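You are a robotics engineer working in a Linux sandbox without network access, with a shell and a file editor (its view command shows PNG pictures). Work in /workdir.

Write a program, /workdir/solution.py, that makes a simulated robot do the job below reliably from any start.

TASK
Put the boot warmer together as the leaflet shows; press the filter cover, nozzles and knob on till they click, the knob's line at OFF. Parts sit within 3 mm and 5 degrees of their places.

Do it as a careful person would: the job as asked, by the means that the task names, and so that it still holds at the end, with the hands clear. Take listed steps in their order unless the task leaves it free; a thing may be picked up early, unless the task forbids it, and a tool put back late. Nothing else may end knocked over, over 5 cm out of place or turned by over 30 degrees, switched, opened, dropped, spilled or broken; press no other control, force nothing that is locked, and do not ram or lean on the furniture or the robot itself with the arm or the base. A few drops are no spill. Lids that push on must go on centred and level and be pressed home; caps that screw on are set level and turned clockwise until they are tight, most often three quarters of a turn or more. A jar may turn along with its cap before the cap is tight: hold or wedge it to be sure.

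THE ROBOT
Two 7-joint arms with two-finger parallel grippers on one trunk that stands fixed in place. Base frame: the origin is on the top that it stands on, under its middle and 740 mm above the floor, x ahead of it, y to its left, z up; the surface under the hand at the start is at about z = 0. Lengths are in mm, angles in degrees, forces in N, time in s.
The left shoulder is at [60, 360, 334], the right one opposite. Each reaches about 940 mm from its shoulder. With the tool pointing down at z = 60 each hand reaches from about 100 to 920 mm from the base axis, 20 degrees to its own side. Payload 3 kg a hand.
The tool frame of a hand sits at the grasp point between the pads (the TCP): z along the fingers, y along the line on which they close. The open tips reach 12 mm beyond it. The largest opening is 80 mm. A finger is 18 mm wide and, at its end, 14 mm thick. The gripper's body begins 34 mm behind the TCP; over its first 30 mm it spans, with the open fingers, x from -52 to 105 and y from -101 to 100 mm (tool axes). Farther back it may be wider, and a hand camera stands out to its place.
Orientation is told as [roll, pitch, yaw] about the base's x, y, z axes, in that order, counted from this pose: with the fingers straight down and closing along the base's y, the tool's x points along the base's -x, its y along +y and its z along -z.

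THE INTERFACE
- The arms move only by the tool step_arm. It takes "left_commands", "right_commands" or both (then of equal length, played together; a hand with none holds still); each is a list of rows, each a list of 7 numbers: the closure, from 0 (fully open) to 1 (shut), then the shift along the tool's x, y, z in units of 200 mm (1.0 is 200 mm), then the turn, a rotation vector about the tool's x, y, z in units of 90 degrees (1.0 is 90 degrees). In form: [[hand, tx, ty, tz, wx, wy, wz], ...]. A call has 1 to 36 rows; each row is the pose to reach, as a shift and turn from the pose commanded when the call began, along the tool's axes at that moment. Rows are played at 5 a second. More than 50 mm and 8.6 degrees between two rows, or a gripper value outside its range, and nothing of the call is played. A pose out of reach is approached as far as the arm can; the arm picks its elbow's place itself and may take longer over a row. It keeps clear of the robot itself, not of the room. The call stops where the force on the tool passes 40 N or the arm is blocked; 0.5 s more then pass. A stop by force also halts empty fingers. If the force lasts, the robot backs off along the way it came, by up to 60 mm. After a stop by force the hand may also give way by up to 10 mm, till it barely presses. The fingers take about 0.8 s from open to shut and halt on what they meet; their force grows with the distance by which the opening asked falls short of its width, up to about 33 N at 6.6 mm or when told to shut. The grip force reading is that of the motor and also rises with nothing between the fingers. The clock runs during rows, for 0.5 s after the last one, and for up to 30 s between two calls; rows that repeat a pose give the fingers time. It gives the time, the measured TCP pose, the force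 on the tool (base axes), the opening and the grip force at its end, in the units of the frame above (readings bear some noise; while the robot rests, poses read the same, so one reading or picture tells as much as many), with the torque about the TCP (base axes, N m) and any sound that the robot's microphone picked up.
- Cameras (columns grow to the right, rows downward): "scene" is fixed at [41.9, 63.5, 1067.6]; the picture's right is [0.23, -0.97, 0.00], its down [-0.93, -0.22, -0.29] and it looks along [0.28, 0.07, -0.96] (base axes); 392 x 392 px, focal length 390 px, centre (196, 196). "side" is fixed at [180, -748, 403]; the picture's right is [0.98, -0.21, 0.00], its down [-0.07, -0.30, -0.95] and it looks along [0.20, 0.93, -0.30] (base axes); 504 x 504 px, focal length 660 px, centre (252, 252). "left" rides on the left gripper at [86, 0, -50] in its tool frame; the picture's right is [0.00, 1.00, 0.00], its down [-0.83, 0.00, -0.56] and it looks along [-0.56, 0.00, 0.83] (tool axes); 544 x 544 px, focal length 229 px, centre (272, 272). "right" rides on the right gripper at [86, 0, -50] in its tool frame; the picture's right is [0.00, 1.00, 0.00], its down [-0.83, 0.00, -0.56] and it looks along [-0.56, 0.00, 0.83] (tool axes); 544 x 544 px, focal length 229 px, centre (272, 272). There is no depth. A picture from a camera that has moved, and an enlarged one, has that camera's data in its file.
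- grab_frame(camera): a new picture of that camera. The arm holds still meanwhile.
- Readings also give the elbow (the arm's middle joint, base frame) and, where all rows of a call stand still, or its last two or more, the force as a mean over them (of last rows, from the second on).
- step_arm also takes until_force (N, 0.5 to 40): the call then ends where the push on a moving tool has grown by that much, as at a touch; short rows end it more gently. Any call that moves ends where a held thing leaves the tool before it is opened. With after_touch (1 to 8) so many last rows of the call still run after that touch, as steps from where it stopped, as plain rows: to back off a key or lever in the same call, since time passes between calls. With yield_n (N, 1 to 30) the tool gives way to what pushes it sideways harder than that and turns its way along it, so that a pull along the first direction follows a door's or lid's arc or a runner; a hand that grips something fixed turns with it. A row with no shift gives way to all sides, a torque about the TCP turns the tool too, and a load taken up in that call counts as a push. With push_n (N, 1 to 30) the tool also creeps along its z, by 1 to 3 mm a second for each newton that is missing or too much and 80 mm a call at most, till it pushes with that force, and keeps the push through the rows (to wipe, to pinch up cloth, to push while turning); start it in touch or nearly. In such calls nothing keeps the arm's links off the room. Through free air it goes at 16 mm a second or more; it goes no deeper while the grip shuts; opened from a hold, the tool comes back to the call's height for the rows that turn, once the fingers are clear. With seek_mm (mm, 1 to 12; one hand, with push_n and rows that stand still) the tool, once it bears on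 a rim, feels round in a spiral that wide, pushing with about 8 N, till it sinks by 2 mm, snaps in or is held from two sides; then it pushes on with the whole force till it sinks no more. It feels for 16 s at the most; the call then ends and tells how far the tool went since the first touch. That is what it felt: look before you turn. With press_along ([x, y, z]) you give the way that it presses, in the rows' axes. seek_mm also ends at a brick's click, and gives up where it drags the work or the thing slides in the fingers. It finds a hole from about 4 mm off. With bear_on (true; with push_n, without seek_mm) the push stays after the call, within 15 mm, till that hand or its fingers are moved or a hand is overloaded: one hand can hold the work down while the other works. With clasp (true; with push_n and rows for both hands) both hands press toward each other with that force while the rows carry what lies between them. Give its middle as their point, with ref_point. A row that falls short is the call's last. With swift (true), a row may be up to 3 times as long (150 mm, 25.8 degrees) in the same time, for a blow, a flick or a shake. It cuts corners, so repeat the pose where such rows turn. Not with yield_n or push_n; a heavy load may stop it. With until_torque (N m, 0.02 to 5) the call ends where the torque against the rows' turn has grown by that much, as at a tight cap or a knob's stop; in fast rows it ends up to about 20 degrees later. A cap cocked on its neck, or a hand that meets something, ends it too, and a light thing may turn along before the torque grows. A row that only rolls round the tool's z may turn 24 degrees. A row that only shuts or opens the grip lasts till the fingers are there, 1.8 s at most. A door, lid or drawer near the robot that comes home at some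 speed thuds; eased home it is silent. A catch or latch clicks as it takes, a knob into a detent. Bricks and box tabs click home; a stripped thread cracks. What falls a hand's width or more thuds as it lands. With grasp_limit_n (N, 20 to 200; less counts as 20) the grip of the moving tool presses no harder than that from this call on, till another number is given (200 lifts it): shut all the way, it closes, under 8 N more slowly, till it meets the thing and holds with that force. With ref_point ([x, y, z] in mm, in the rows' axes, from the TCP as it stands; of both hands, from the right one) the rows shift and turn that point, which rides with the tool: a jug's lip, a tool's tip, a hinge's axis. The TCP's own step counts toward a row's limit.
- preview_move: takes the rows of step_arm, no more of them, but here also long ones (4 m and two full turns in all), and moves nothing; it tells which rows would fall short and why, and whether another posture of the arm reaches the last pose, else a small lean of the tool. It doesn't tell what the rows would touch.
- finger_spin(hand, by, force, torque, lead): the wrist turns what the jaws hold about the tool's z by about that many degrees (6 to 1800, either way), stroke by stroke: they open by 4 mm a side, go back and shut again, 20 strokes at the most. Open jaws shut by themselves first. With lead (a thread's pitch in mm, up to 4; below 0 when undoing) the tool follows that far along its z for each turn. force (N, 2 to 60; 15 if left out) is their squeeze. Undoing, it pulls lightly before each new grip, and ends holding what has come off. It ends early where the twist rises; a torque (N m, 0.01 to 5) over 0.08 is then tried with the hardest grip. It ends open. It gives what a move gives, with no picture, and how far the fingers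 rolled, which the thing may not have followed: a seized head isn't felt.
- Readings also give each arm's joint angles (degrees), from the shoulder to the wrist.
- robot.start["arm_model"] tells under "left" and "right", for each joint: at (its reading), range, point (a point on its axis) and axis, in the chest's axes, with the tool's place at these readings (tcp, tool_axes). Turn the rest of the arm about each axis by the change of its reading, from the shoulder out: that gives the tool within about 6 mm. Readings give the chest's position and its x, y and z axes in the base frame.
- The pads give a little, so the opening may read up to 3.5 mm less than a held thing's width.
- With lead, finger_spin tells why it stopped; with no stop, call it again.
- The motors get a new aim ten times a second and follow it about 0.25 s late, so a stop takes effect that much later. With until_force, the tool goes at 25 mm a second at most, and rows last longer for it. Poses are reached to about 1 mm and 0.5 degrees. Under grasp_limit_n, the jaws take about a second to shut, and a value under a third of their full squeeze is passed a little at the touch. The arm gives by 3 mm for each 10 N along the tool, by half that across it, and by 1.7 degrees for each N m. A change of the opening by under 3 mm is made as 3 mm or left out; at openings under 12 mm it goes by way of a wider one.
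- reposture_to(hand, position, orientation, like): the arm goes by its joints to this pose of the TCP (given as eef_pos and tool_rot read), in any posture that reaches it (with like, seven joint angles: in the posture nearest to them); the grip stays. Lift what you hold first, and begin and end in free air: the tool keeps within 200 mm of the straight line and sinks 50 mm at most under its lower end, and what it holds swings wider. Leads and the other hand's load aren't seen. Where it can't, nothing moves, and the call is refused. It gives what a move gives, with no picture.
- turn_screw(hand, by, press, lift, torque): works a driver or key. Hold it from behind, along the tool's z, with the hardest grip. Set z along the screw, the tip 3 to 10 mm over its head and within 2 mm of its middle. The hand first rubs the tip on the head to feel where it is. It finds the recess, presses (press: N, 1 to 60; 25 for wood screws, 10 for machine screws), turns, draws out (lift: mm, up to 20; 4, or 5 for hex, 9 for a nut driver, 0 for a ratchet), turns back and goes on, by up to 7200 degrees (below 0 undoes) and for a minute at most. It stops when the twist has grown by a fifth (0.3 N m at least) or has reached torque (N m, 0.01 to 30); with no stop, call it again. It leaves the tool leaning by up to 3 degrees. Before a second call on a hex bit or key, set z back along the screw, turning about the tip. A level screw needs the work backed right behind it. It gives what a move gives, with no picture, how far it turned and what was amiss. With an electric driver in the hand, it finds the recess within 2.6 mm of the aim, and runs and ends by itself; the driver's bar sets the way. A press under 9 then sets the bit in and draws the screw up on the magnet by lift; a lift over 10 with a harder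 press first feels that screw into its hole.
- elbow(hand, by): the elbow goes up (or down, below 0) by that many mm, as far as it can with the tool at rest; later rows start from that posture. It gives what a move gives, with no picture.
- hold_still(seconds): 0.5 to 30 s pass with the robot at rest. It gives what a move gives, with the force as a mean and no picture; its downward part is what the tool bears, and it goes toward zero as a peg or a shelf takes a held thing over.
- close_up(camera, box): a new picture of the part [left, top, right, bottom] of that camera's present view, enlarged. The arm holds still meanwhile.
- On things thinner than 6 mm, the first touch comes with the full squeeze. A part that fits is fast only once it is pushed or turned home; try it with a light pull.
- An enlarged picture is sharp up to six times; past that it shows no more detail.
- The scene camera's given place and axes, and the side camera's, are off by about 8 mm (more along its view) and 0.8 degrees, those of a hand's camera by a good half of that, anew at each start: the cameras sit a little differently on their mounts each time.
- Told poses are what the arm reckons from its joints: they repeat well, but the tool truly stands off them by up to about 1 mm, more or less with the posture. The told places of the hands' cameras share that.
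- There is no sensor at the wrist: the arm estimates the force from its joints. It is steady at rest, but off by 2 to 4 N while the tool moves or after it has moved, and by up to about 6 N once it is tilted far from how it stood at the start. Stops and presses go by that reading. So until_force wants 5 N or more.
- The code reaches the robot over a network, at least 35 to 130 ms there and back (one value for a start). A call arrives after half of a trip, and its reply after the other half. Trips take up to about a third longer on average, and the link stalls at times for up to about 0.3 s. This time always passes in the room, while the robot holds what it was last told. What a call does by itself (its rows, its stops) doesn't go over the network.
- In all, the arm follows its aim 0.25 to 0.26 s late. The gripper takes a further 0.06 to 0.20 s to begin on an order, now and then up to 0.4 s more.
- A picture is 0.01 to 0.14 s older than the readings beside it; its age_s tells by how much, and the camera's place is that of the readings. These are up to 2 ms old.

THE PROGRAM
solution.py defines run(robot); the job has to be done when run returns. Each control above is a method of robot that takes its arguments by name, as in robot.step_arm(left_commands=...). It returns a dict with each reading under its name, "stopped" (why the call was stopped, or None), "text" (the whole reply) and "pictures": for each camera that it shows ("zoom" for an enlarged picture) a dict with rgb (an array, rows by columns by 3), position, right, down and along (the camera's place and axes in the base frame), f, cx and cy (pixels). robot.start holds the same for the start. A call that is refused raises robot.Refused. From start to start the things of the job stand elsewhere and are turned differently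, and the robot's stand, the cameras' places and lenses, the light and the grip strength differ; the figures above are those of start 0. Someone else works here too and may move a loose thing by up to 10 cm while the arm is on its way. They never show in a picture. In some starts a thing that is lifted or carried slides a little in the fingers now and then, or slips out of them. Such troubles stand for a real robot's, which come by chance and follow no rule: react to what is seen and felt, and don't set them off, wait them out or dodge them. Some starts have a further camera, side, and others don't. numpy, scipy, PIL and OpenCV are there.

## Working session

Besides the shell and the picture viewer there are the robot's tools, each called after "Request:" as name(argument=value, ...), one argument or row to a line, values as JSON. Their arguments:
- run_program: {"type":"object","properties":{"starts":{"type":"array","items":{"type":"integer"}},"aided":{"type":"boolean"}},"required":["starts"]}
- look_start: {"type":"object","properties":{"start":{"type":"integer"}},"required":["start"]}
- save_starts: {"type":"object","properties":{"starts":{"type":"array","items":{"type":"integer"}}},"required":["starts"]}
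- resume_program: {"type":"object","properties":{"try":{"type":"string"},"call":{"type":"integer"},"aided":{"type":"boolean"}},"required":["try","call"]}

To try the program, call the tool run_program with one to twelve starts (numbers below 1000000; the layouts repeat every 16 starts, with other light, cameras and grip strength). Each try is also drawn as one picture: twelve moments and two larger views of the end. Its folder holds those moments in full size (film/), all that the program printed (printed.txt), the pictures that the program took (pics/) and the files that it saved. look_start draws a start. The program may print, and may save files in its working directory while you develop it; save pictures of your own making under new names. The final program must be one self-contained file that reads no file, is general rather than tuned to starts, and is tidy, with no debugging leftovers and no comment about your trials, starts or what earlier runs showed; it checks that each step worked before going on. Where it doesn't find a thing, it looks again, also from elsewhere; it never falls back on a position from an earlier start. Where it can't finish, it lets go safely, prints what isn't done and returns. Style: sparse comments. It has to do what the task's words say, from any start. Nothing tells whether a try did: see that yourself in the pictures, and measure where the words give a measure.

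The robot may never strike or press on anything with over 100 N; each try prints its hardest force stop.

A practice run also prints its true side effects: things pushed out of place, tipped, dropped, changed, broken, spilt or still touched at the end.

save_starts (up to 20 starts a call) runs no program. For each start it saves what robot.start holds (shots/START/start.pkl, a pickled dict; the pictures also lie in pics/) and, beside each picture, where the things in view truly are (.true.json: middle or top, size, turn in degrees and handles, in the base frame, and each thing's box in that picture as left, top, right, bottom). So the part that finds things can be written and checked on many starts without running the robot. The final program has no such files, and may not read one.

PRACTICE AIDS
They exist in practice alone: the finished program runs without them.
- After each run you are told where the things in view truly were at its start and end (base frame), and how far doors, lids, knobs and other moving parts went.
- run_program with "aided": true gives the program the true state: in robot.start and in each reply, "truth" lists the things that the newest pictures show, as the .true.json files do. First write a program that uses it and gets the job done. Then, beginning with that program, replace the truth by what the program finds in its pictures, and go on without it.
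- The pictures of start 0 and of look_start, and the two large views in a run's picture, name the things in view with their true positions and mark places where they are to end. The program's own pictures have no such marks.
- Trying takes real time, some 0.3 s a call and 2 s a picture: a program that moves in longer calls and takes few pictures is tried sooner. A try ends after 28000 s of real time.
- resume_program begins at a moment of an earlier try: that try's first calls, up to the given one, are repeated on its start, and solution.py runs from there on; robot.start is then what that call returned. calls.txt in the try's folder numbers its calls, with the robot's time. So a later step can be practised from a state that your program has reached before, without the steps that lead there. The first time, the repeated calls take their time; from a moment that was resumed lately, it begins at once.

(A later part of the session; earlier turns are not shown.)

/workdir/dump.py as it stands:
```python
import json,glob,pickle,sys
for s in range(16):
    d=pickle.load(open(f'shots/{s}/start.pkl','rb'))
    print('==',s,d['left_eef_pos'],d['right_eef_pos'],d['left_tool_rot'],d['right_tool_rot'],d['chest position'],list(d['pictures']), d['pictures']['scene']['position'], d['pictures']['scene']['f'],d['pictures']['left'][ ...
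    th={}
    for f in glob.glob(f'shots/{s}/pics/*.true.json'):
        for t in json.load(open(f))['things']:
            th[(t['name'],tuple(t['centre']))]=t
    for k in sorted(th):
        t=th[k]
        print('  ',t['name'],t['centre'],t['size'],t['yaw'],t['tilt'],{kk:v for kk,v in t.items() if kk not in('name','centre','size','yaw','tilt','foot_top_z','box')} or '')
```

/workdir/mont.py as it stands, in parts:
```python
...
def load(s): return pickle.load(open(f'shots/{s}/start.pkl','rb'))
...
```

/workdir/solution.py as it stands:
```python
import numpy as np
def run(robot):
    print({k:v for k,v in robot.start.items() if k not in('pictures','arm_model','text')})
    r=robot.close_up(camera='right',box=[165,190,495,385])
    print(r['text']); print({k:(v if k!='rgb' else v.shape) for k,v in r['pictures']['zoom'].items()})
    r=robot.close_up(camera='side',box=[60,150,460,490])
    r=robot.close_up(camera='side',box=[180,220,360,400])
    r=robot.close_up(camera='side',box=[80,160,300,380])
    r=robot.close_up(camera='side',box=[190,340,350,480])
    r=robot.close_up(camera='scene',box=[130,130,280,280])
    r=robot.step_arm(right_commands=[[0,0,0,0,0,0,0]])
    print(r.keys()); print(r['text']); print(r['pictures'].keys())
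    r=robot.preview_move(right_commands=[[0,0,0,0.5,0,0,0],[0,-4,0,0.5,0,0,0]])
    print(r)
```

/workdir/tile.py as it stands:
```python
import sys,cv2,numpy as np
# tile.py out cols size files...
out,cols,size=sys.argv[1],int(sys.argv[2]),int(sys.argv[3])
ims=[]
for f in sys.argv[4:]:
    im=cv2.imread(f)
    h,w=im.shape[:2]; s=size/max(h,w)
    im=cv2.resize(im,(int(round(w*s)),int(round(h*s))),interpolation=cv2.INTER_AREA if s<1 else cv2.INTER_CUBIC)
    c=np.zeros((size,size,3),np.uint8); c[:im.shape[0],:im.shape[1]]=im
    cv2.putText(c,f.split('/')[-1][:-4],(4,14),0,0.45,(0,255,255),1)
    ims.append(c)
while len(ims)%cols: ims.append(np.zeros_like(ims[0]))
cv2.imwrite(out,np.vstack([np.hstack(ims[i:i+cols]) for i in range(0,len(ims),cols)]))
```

View /tmp/a.png

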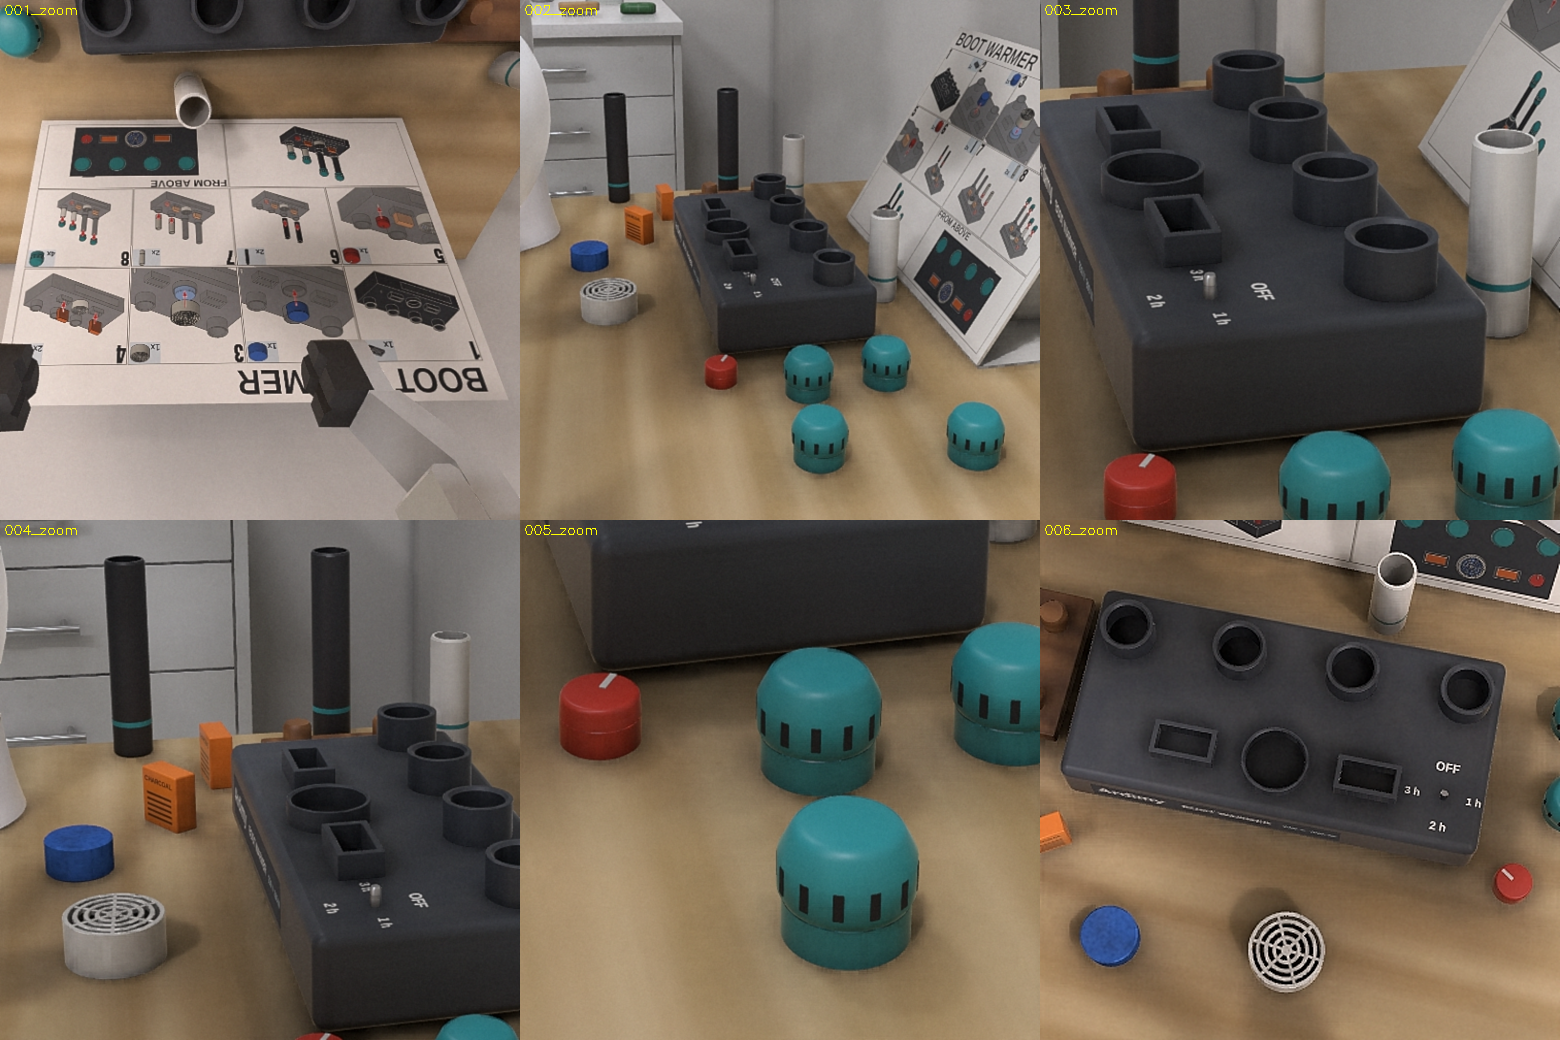

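```bash
cd /workdir; cat > lib0.py <<'E'
import numpy as np, cv2
from scipy.spatial.transform import Rotation as Rot
R0=np.diag([-1.,1,-1])
def rpy(r,p,y): return Rot.from_euler('xyz',[r,p,y],degrees=True).as_matrix()@R0
def to_rpy(R): return Rot.from_matrix(R@R0).as_euler('xyz',degrees=True)
def proj(c,P):
    d=np.asarray(P,float)-c['position']; z=d@c['along']
    return np.stack([c['cx']+c['f']*(d@c['right'])/z,c['cy']+c['f']*(d@c['down'])/z],-1)
class Bot:
    def __init__(s,robot):
        s.r=robot; s.last=robot.start; s.cmd={}; s.grip={'left':0.,'right':0.}
        for h in('left','right'): s.sync(h); s.grip[h]=0. if s.last[h+'_finger_gap']>78 else (1. if s.last[h+'_gripper_force']>5 else 1-s.last[h+'_finger_gap']/80)
    def pose(s,h): return np.array(s.last[h+'_eef_pos'],float),rpy(*s.last[h+'_tool_rot'])
    def sync(s,h): s.cmd[h]=s.pose(h)
    def info(s,h,tag=''):
        l=s.last
        print(tag,'t',l['clock'],h,l[h+'_eef_pos'],l[h+'_tool_rot'],'F',l[h+'_ft_force'],'T',l[h+'_torque'],'gap',l[h+'_finger_gap'],l[h+'_gripper_force'],'q',l[h+'_joint angles'],'STOP',l['stopped'],{k:v for k,v in l.items() if not k.startswith(('left','right','chest','clock','text','truth','pictures','stopped','arm_model'))})
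    def move(s,h,p=None,R=None,g=None,step=40,astep=8,hold=0,**kw):
        p0,Ra=s.cmd[h]; p=p0 if p is None else np.array(p,float); R=Ra if R is None else R
        if g is not None: s.grip[h]=g
        rv=Rot.from_matrix(Ra.T@R).as_rotvec(degrees=True); d=Ra.T@(p-p0)
        n=max(1,int(np.ceil(max(np.linalg.norm(d)/step,np.linalg.norm(rv)/astep))))
        if n+hold>36:
            s.move(h,(p+p0)/2,Ra@Rot.from_rotvec(rv/2,degrees=True).as_matrix(),None,step,astep,0,**kw)
            if s.last['stopped']: return s.last
            return s.move(h,p,R,None,step,astep,hold,**kw)
        rows=[[s.grip[h],*(d*min(1,k/n)/200),*(rv*min(1,k/n)/90)] for k in range(1,n+1+hold)]
        s.last=s.r.step_arm(**{h+'_commands':[[float(x) for x in r] for r in rows]},**kw)
        s.cmd[h]=(p,R)
        if s.last['stopped'] or 'push_n' in kw or np.linalg.norm(s.pose(h)[0]-p)>6: s.sync(h)
        return s.last
    def pic(s,c): return s.r.grab_frame(camera=c)['pictures'][c]
    def zoom(s,c,box): return s.r.close_up(camera=c,box=[float(b) for b in box])['pictures']['zoom']
    def zoom_at(s,c,P,half,ref=None):
        ref=ref or s.pic(c); u=proj(ref,P); n=ref['rgb'].shape[0]; u=np.clip(u,half,n-half)
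        return s.zoom(c,[u[0]-half,u[1]-half,u[0]+half,u[1]+half])
E
cat lib0.py > solution.py; cat >> solution.py <<'E'
def run(robot):
    b=Bot(robot)
    b.move('right',[450,110,330],rpy(0,0,0)); b.info('right')
    ref=b.pic('right')
    for (x,z) in ((655,195),(605,120),(555,45)):
        for y in (270,167,63,-40):
            b.zoom_at('right',[x,y,z],45,ref)
    b.move('right',[400,0,250],rpy(0,0,0)); b.info('right')
    b.move('right',[330,0,130],rpy(0,0,0)); b.info('right')
    ref=b.pic('right')
    b.zoom_at('right',[335,0,65],45,ref)
    b.move('right',[320,-69,80],rpy(0,0,0)); b.info('right')
    ref=b.pic('right')
    b.zoom_at('right',[282,-69,20],45,ref)
E
```

```text
(no output)
```

Request:
run_program(
  starts=[0],
)

```text
start 0: the program ran to its end; ended at 6 s after 21 calls; force stops 0; side effects: none; picture: runs/003_start0/film.png
truly, at the start (base frame, mm): warmer base middle [362.0, 135.0, 43.0], turned -88.0 degrees; long tube middle [215.0, 473.0, 80.0], turned -73.0 degrees; long tube middle [380.0, 480.0, 80.0], turned -34.0 degrees; short tube middle [467.0, 420.0, 50.0], turned -5.0 degrees; short tube middle [485.0, 74.0, 50.0], turned 74.0 degrees; charcoal cartridge middle [233.0, 304.0, 21.0], turned 122.0 degrees; charcoal cartridge middle [275.0, 390.0, 21.0], turned -83.0 degrees; air filter middle [169.0, 231.0, 12.0], turned 66.0 degrees; nozzle middle [355.0, -102.0, 21.0], turned 13.0 degrees; nozzle middle [339.0, -199.0, 21.0], turned 8.0 degrees; nozzle middle [429.0, -97.0, 21.0], turned -107.0 degrees; nozzle middle [460.0, -220.0, 21.0], turned 50.0 degrees; filter cover middle [188.0, 94.0, 14.0], turned 146.0 degrees; timer knob middle [282.0, -69.0, 10.0], turned -32.0 degrees; leaflet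 middle [617.0, 115.0, 133.0], turned -90.0 degrees; peg board middle [378.0, 380.0, 18.0], turned -90.0 degrees
truly, at the end (base frame, mm): warmer base middle [362.0, 135.0, 43.0], turned -88.0 degrees; long tube middle [215.0, 473.0, 80.0], turned -73.0 degrees; long tube middle [380.0, 480.0, 80.0], turned -34.0 degrees; short tube middle [467.0, 420.0, 50.0], turned -5.0 degrees; short tube middle [485.0, 74.0, 50.0], turned 74.0 degrees; charcoal cartridge middle [233.0, 304.0, 21.0], turned 122.0 degrees; charcoal cartridge middle [275.0, 390.0, 21.0], turned -83.0 degrees; air filter middle [169.0, 231.0, 12.0], turned 66.0 degrees; nozzle middle [355.0, -102.0, 21.0], turned 13.0 degrees; nozzle middle [339.0, -199.0, 21.0], turned 8.0 degrees; nozzle middle [429.0, -97.0, 21.0], turned -107.0 degrees; nozzle middle [460.0, -220.0, 21.0], turned 50.0 degrees; filter cover middle [188.0, 94.0, 14.0], turned 146.0 degrees; timer knob middle [282.0, -69.0, 10.0], turned -32.0 degrees; peg board middle [378.0, 380.0, 18.0], turned -90.0 degrees; leaflet middle [617.0, 115.0, 133.0], turned -90.0 degrees
 t 1.2 right [449.5, 110.2, 330.0] [-0.1, -0.1, 0.1] F [-1.0, 0.5, 0.5] T [-0.03, -0.04, -0.05] gap 80.0 0.1 q [42.2, 11.0, 8.8, 104.7, -2.0, 64.5, 51.6] STOP None {}
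 t 3.3 right [400.0, -0.1, 250.1] [0.1, 0.0, 0.0] F [-0.8, 0.0, 0.3] T [-0.05, -0.03, 0.01] gap 80.0 0.0 q [39.1, -2.8, 7.5, 135.0, 0.5, 47.7, 46.2] STOP None {}
 t 4.7 right [329.7, -0.1, 129.6] [0.0, 0.0, 0.1] F [-1.4, 1.3, 1.9] T [-0.13, -0.07, 0.15] gap 80.0 0.1 q [41.9, 5.7, 11.0, 147.2, -2.5, 27.2, 54.9] STOP None {}
 t 6.0 right [320.0, -69.3, 80.1] [0.1, 0.0, 0.1] F [0.5, 0.6, 1.3] T [-0.01, 0.22, 0.04] gap 80.0 0.2 q [38.7, 7.6, 8.5, 157.5, -4.1, 15.0, 51.0] STOP None {}
```

```bash
cd /workdir; ls runs/003_start0/pics/*.png | tr '\n' ' '; python3 - <<'E'
import cv2,glob,numpy as np
fs=sorted(glob.glob('runs/003_start0/pics/*zoom.png'))[:12]
ims=[cv2.resize(cv2.imread(f)[::-1,::-1],(400,400),interpolation=cv2.INTER_AREA) for f in fs]
cv2.imwrite('/tmp/a.png',np.vstack([np.hstack(ims[i:i+4]) for i in (0,4,8)]))
E
python3 tile.py /tmp/b.png 2 544 $(ls runs/003_start0/pics/*.png | tail -4)
```

```text
runs/003_start0/pics/000_left.png runs/003_start0/pics/000_right.png runs/003_start0/pics/000_scene.png runs/003_start0/pics/000_side.png runs/003_start0/pics/002_right.png runs/003_start0/pics/003_zoom.png runs/003_start0/pics/004_zoom.png runs/003_start0/pics/005_zoom.png runs/003_start0/pics/006_zoom.png runs/003_start0/pics/007_zoom.png runs/003_start0/pics/008_zoom.png runs/003_start0/pics/009_zoom.png runs/003_start0/pics/010_zoom.png runs/003_start0/pics/011_zoom.png runs/003_start0/pics/012_zoom.png runs/003_start0/pics/013_zoom.png runs/003_start0/pics/014_zoom.png runs/003_start0/pics/017_right.png runs/003_start0/pics/018_zoom.png runs/003_start0/pics/021_right.png runs/003_start0/pics/022_zoom.png 
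```

View /tmp/a.png

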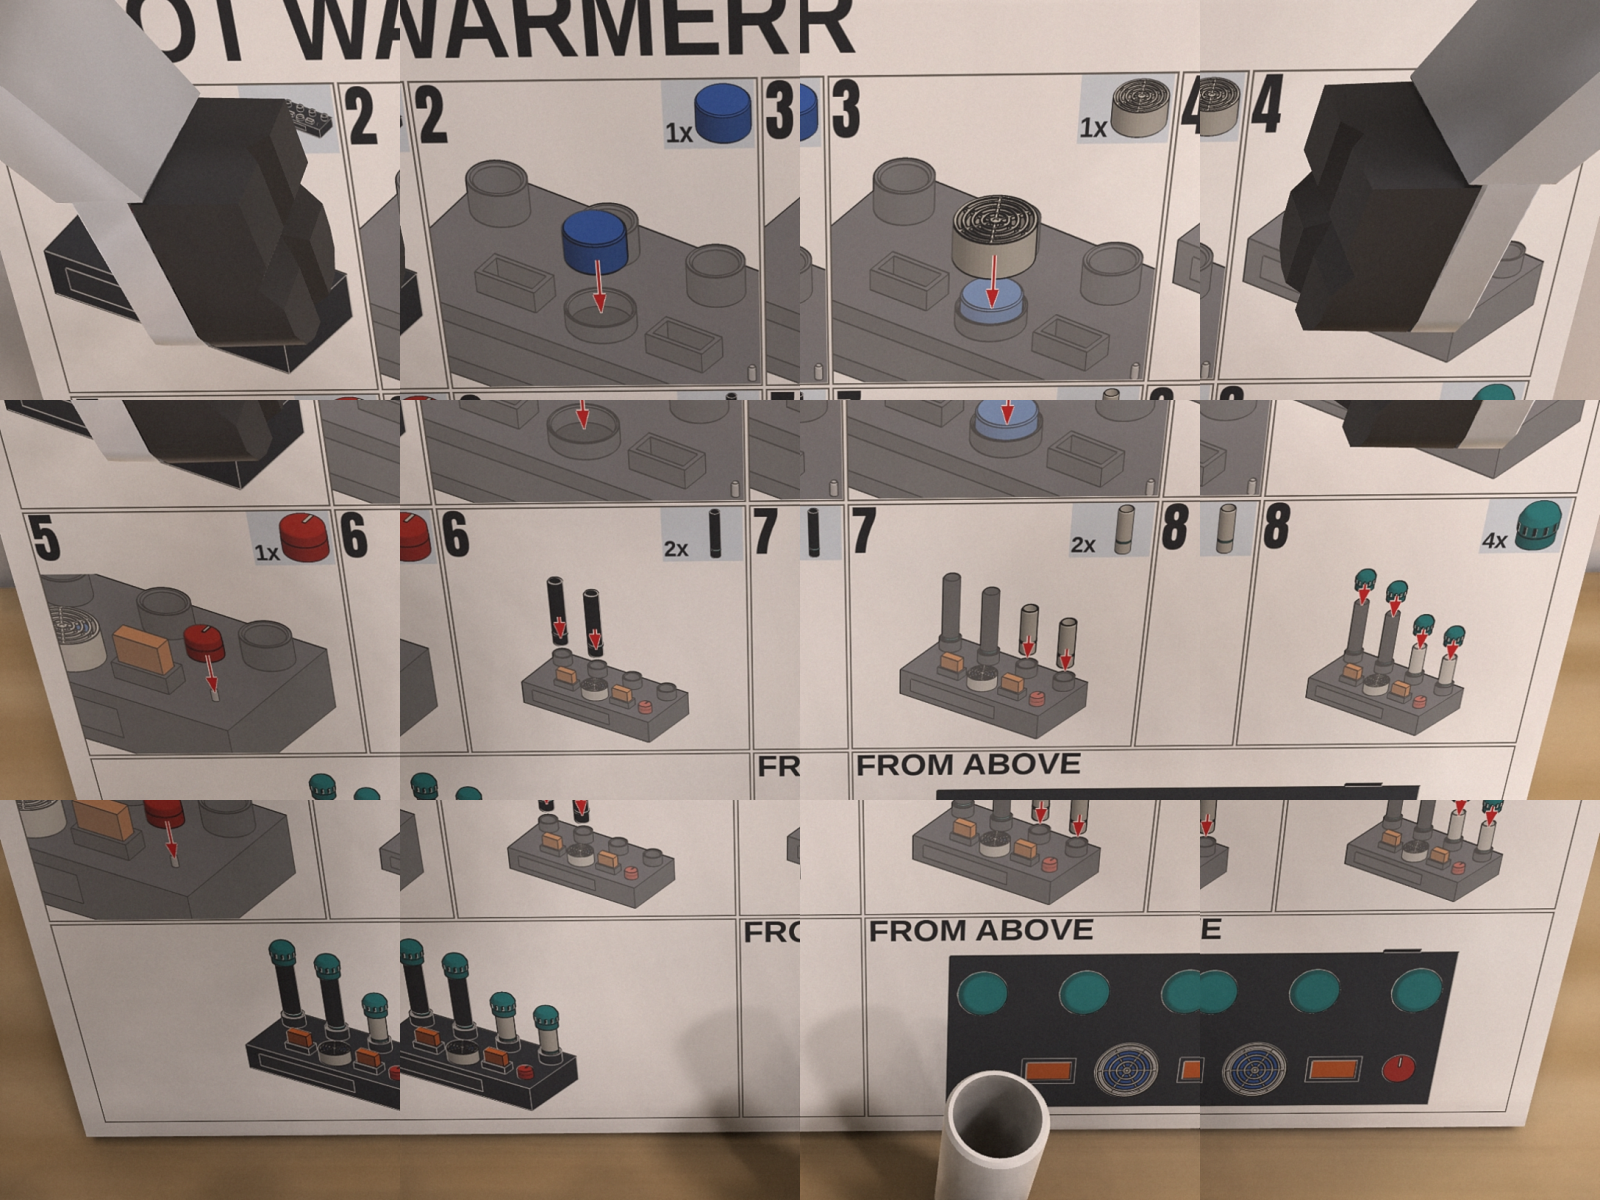

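View /tmp/b.png

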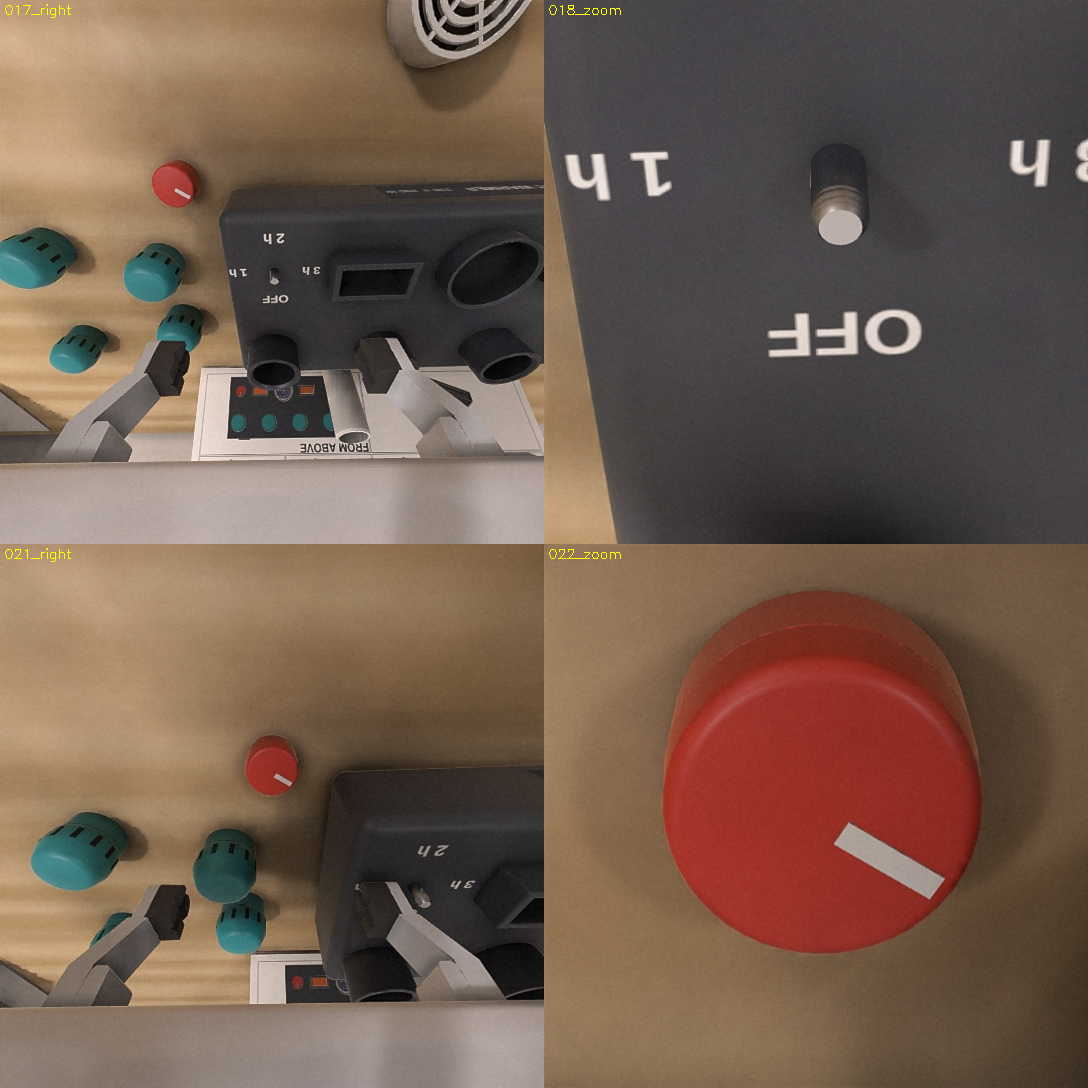

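```bash
cd /workdir
cat lib0.py > solution.py; cat >> solution.py <<'E'
import pickle
def run(robot):
    b=Bot(robot); log=[]
    def rec(tag,c):
        log.append((tag,{k:v for k,v in b.last.items() if k not in('pictures','text','truth')},c))
    b.move('left',[200,700,400],rpy(0,0,40)); b.info('left')
    # gripper from the side
    b.move('right',[300,-200,300],rpy(0,0,0),hold=2)
    ref=b.pic('side'); rec('side',ref)
    for yaw in (-12,78,168):
        b.move('right',None,rpy(0,0,yaw),hold=2); b.info('right')
        rec('grip',b.zoom_at('side',[300,-200,370],150,ref))
        rec('scene',b.pic('scene'))
    b.move('right',[330,135,300],rpy(0,0,0),hold=2)
    C=np.array([362,135,70.])
    for yaw,pit,dist in ((0,0,260),(60,0,260),(120,0,260),(180,0,260),(180,-30,300),(90,-30,300),(0,-30,300),(-45,-15,280)):
        R=Rot.from_euler('z',yaw,degrees=True).as_matrix()@rpy(0,-pit,0)
        d=R@np.array([-0.35,0,0.937]); p=C-d*dist-R@np.array([86,0,-50.])
        b.move('right',p,R,hold=3); b.info('right')
        ref=b.pic('right'); rec('full',ref)
        ax=np.array([0.035,-1,0])
        for s in(-95,95): rec('zoom',b.zoom_at('right',C+ax*s,95,ref))
    pickle.dump(log,open('log.pkl','wb'))
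E
```

```text
(no output)
```

Request:
run_program(
  starts=[0],
)

```text
start 0: the program ran to its end; ended at 41 s after 45 calls; force stops 0; side effects: none; picture: runs/004_start0/film.png
truly, at the start (base frame, mm): warmer base middle [362.0, 135.0, 43.0], turned -88.0 degrees; long tube middle [215.0, 473.0, 80.0], turned -73.0 degrees; long tube middle [380.0, 480.0, 80.0], turned -34.0 degrees; short tube middle [467.0, 420.0, 50.0], turned -5.0 degrees; short tube middle [485.0, 74.0, 50.0], turned 74.0 degrees; charcoal cartridge middle [233.0, 304.0, 21.0], turned 122.0 degrees; charcoal cartridge middle [275.0, 390.0, 21.0], turned -83.0 degrees; air filter middle [169.0, 231.0, 12.0], turned 66.0 degrees; nozzle middle [355.0, -102.0, 21.0], turned 13.0 degrees; nozzle middle [339.0, -199.0, 21.0], turned 8.0 degrees; nozzle middle [429.0, -97.0, 21.0], turned -107.0 degrees; nozzle middle [460.0, -220.0, 21.0], turned 50.0 degrees; filter cover middle [188.0, 94.0, 14.0], turned 146.0 degrees; timer knob middle [282.0, -69.0, 10.0], turned -32.0 degrees; leaflet middle [617.0, 115.0, 133.0], turned -90.0 degrees; peg board middle [378.0, 380.0, 18.0], turned -90.0 degrees
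truly, at the end (base frame, mm): warmer base middle [362.0, 135.0, 43.0], turned -88.0 degrees; long tube middle [215.0, 473.0, 80.0], turned -73.0 degrees; long tube middle [380.0, 480.0, 80.0], turned -34.0 degrees; short tube middle [467.0, 420.0, 50.0], turned -5.0 degrees; short tube middle [485.0, 74.0, 50.0], turned 74.0 degrees; charcoal cartridge middle [233.0, 304.0, 21.0], turned 122.0 degrees; charcoal cartridge middle [275.0, 390.0, 21.0], turned -83.0 degrees; air filter middle [169.0, 231.0, 12.0], turned 66.0 degrees; nozzle middle [355.0, -102.0, 21.0], turned 13.0 degrees; nozzle middle [339.0, -199.0, 21.0], turned 8.0 degrees; nozzle middle [429.0, -97.0, 21.0], turned -107.0 degrees; nozzle middle [460.0, -220.0, 21.0], turned 50.0 degrees; filter cover middle [188.0, 94.0, 14.0], turned 146.0 degrees; timer knob middle [282.0, -69.0, 10.0], turned -32.0 degrees; leaflet middle [617.0, 115.0, 133.0], turned -90.0 degrees; peg board middle [378.0, 380.0, 18.0], turned -90.0 degrees
 t 2.2 left [200.5, 699.9, 400.3] [-0.1, -0.2, 40.2] F [0.7, 0.1, 0.3] T [0.02, -0.04, 0.01] gap 80.0 0.1 q [-26.4, -42.4, -32.9, 140.7, -21.8, 77.5, -6.8] STOP None {}
 t 6.1 right [300.1, -199.9, 299.8] [0.0, 0.0, -12.0] F [-0.5, 0.5, 0.8] T [-0.09, 0.13, -0.07] gap 80.0 0.1 q [31.4, -47.9, 2.3, 164.8, 1.9, 63.1, 44.1] STOP None {}
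 t 9.6 right [300.1, -200.2, 300.1] [0.0, 0.0, 77.9] F [-0.2, -0.5, 1.6] T [0.02, 0.04, -0.06] gap 80.0 0.2 q [51.5, -50.0, -17.7, 164.4, -14.9, 64.9, -31.6] STOP None {}
 t 13.0 right [299.7, -200.0, 299.7] [0.0, -0.1, 168.0] F [-0.7, 1.0, 1.3] T [-0.14, 0.01, 0.01] gap 80.0 0.1 q [71.1, -57.5, -35.8, 163.0, -31.1, 71.7, -107.2] STOP None {}
 t 19.8 right [357.3, 134.9, 263.4] [0.1, 0.2, 0.0] F [-1.0, 0.3, 2.5] T [-0.1, 0.02, 0.19] gap 80.0 0.1 q [65.3, 9.2, -6.6, 117.5, 1.6, 53.4, 57.9] STOP None {}
 t 22.7 right [359.3, 130.1, 263.0] [0.2, 0.1, 59.7] F [-0.6, 0.8, 0.3] T [-0.12, 0.01, 0.08] gap 80.0 0.0 q [64.2, 8.8, -5.9, 118.0, 1.4, 53.4, -2.1] STOP None {}
 t 25.6 right [364.5, 130.5, 263.1] [-0.2, 0.1, 119.8] F [-0.5, -0.8, 0.7] T [0.01, -0.17, 0.0] gap 80.0 0.1 q [58.6, 9.2, -0.4, 117.5, -0.1, 53.3, -61.5] STOP None {}
 t 28.5 right [366.7, 135.2, 263.2] [-0.1, 0.2, 180.0] F [-0.9, 0.1, 0.2] T [0.08, -0.08, 0.12] gap 80.0 0.1 q [53.0, 10.0, 5.5, 116.4, -1.3, 53.5, -120.8] STOP None {}
 t 30.9 right [263.5, 135.5, 279.4] [-0.1, 29.8, 179.8] F [-1.7, -0.8, 1.9] T [0.13, -0.02, 0.06] gap 80.0 0.1 q [63.0, -0.9, 11.3, 130.9, -39.5, 48.5, -79.1] STOP None {}
 t 34.6 right [362.2, 233.4, 279.3] [-0.1, 29.8, 90.0] F [-1.1, -2.3, -0.2] T [0.21, 0.05, 0.1] gap 80.0 0.0 q [67.1, 47.4, -0.3, 53.0, -11.6, 107.0, -23.8] STOP None {}
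 t 38.3 right [461.5, 134.6, 279.3] [-0.1, 30.0, -0.2] F [0.0, 0.9, -1.7] T [-0.12, 0.27, -0.01] gap 80.0 0.0 q [50.2, 32.4, -7.8, 79.3, 24.0, 91.7, 38.6] STOP None {}
 t 40.8 right [392.4, 104.4, 278.0] [0.0, 15.2, -44.9] F [0.5, 2.7, 0.9] T [-0.23, 0.01, 0.04] gap 80.0 0.1 q [64.0, 6.9, -13.7, 119.1, 20.7, 54.6, 83.2] STOP None {}
```

```bash
cd /workdir; ls runs/004_start0 runs/004_start0/pics/*.png | tr '\n' ' '; P=runs/004_start0/pics; python3 tile.py /tmp/a.png 3 504 $(ls $P/*zoom.png | head -3) $(ls $P/*_scene.png | tail -3);  python3 tile.py /tmp/b.png 3 500 $(ls $P/*zoom.png | sed -n '4p;5p;6p;12p;14p;17p')
```

```text
runs/004_start0/pics/000_left.png runs/004_start0/pics/000_right.png runs/004_start0/pics/000_scene.png runs/004_start0/pics/000_side.png runs/004_start0/pics/003_side.png runs/004_start0/pics/006_zoom.png runs/004_start0/pics/007_scene.png runs/004_start0/pics/009_zoom.png runs/004_start0/pics/010_scene.png runs/004_start0/pics/012_zoom.png runs/004_start0/pics/013_scene.png runs/004_start0/pics/017_right.png runs/004_start0/pics/018_zoom.png runs/004_start0/pics/019_zoom.png runs/004_start0/pics/021_right.png runs/004_start0/pics/022_zoom.png runs/004_start0/pics/023_zoom.png runs/004_start0/pics/026_right.png runs/004_start0/pics/027_zoom.png runs/004_start0/pics/028_zoom.png runs/004_start0/pics/030_right.png runs/004_start0/pics/031_zoom.png runs/004_start0/pics/032_zoom.png runs/004_start0/pics/035_right.png runs/004_start0/pics/036_zoom.png runs/004_start0/pics/037_zoom.png runs/004_start0/pics/039_right.png runs/004_start0/pics/040_zoom.png runs/004_start0/pics/041_zoom.png runs/004_start0/pics/044_right.png runs/004_start0/pics/045_zoom.png runs/004_start0/pics/046_zoom.png runs/004_start0/pics/048_right.png runs/004_start0/pics/049_zoom.png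 runs/004_start0/pics/050_zoom.png  runs/004_start0: calls.txt film film.png log.pkl pics printed.txt solution.py 
```

View /tmp/a.png

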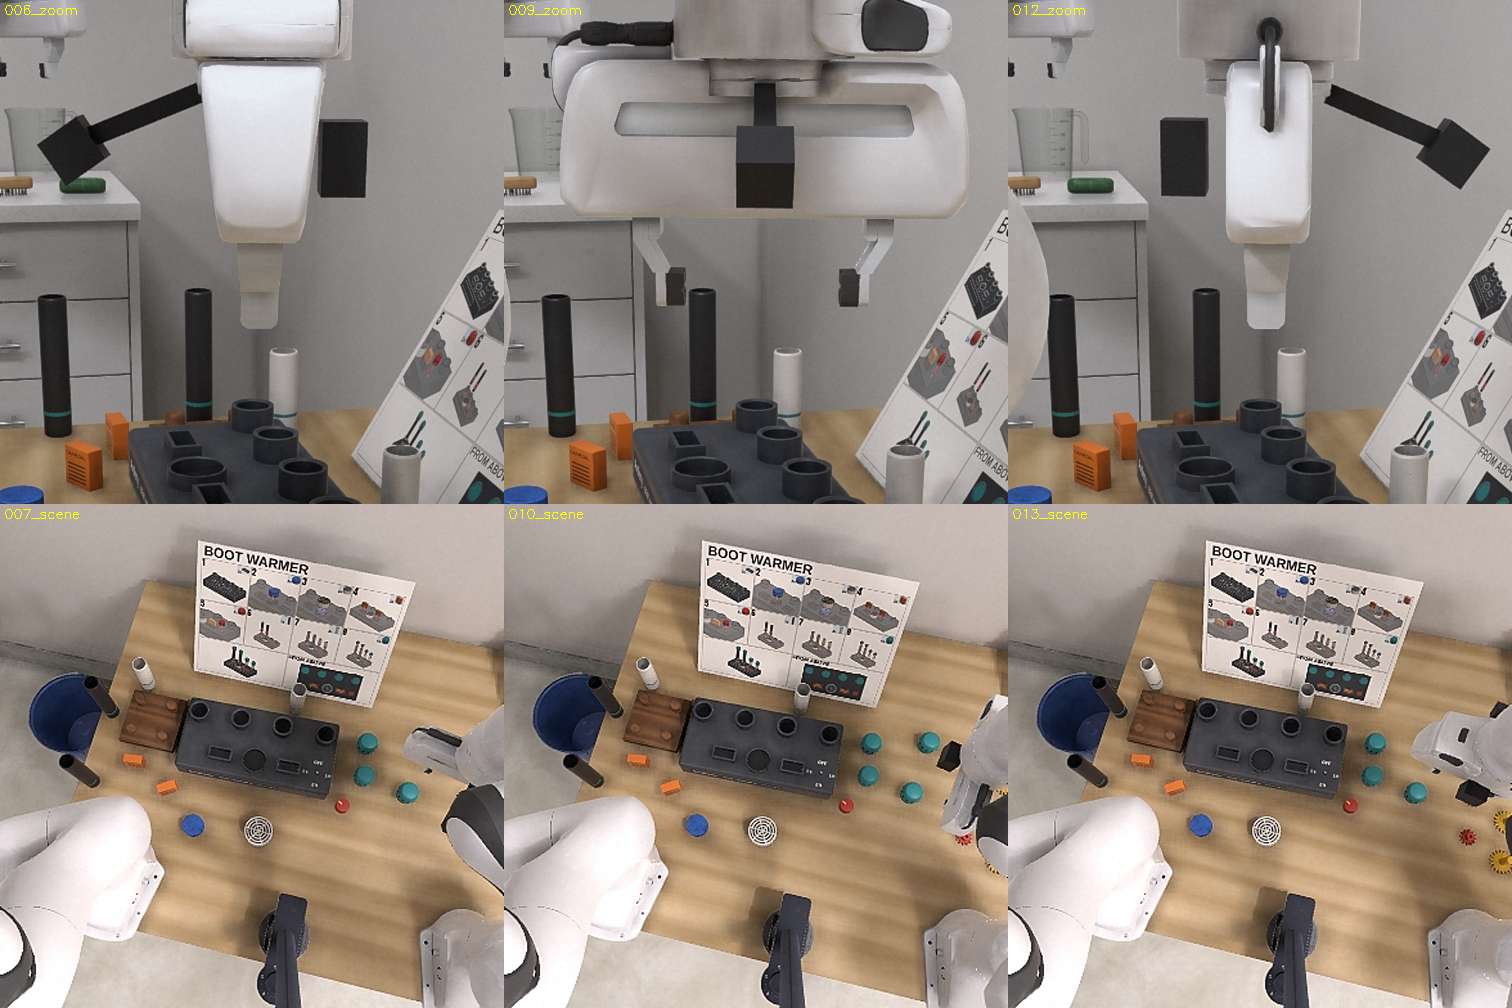

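View /tmp/b.png

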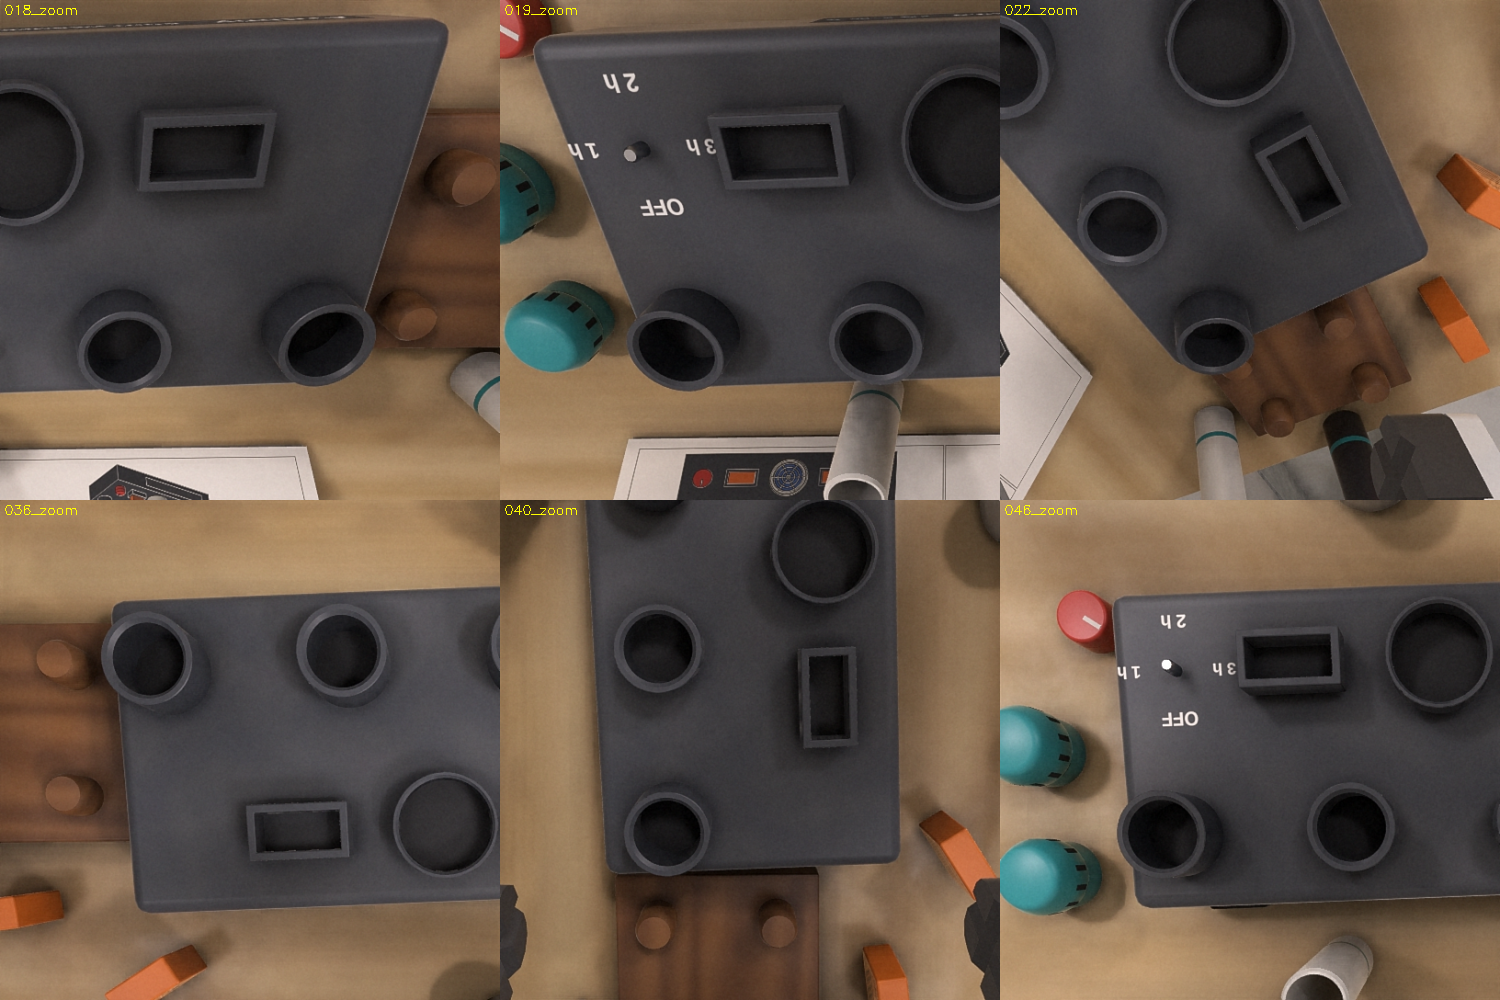

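```bash
cd /workdir; cat > rect.py <<'E'
import pickle,numpy as np,cv2
from lib0 import *
def rect(c,origin,ex,ey,xs,ys):
    X,Y=np.meshgrid(xs,ys); P=np.asarray(origin)+X[...,None]*ex+Y[...,None]*ey
    u=proj(c,P).astype(np.float32)-0.5
    return cv2.remap(c['rgb'],u[...,0],u[...,1],cv2.INTER_CUBIC)
def grid(im,xs,ys,step=10):
    for i,x in enumerate(xs):
        if abs(x/step-round(x/step))<1e-6:
            im[:,i]=im[:,i]*0.75+np.array([0,60,0]); 
            if round(x/step)%2==0: cv2.putText(im,str(int(round(x))),(i-10,10),0,0.35,(255,255,0),1)
    for i,y in enumerate(ys):
        if abs(y/step-round(y/step))<1e-6:
            im[i]=im[i]*0.75+np.array([0,60,0]); 
            if round(y/step)%2==0: cv2.putText(im,str(int(round(y))),(0,i+4),0,0.35,(255,255,0),1)
    return im
if __name__=='__main__':
    log=pickle.load(open('runs/004_start0/log.pkl','rb'))
    z=[c for t,_,c in log if t=='zoom']
    a=np.radians(-88); ex=np.array([np.cos(a),np.sin(a),0]); ey=np.array([-np.sin(a),np.cos(a),0])
    xs=np.arange(-180,180,0.25); ys=np.arange(90,-90,-0.25)
    im=np.where((xs<0)[None,:,None],rect(z[12],[362,135,86],ex,ey,xs,ys),rect(z[13],[362,135,86],ex,ey,xs,ys))
    im=np.clip(im.astype(float)*2,0,255).astype(np.uint8)
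    cv2.imwrite('/tmp/a.png',grid(im,xs,ys)[...,::-1])
E
python3 rect.py
```

```text
(no output)
```

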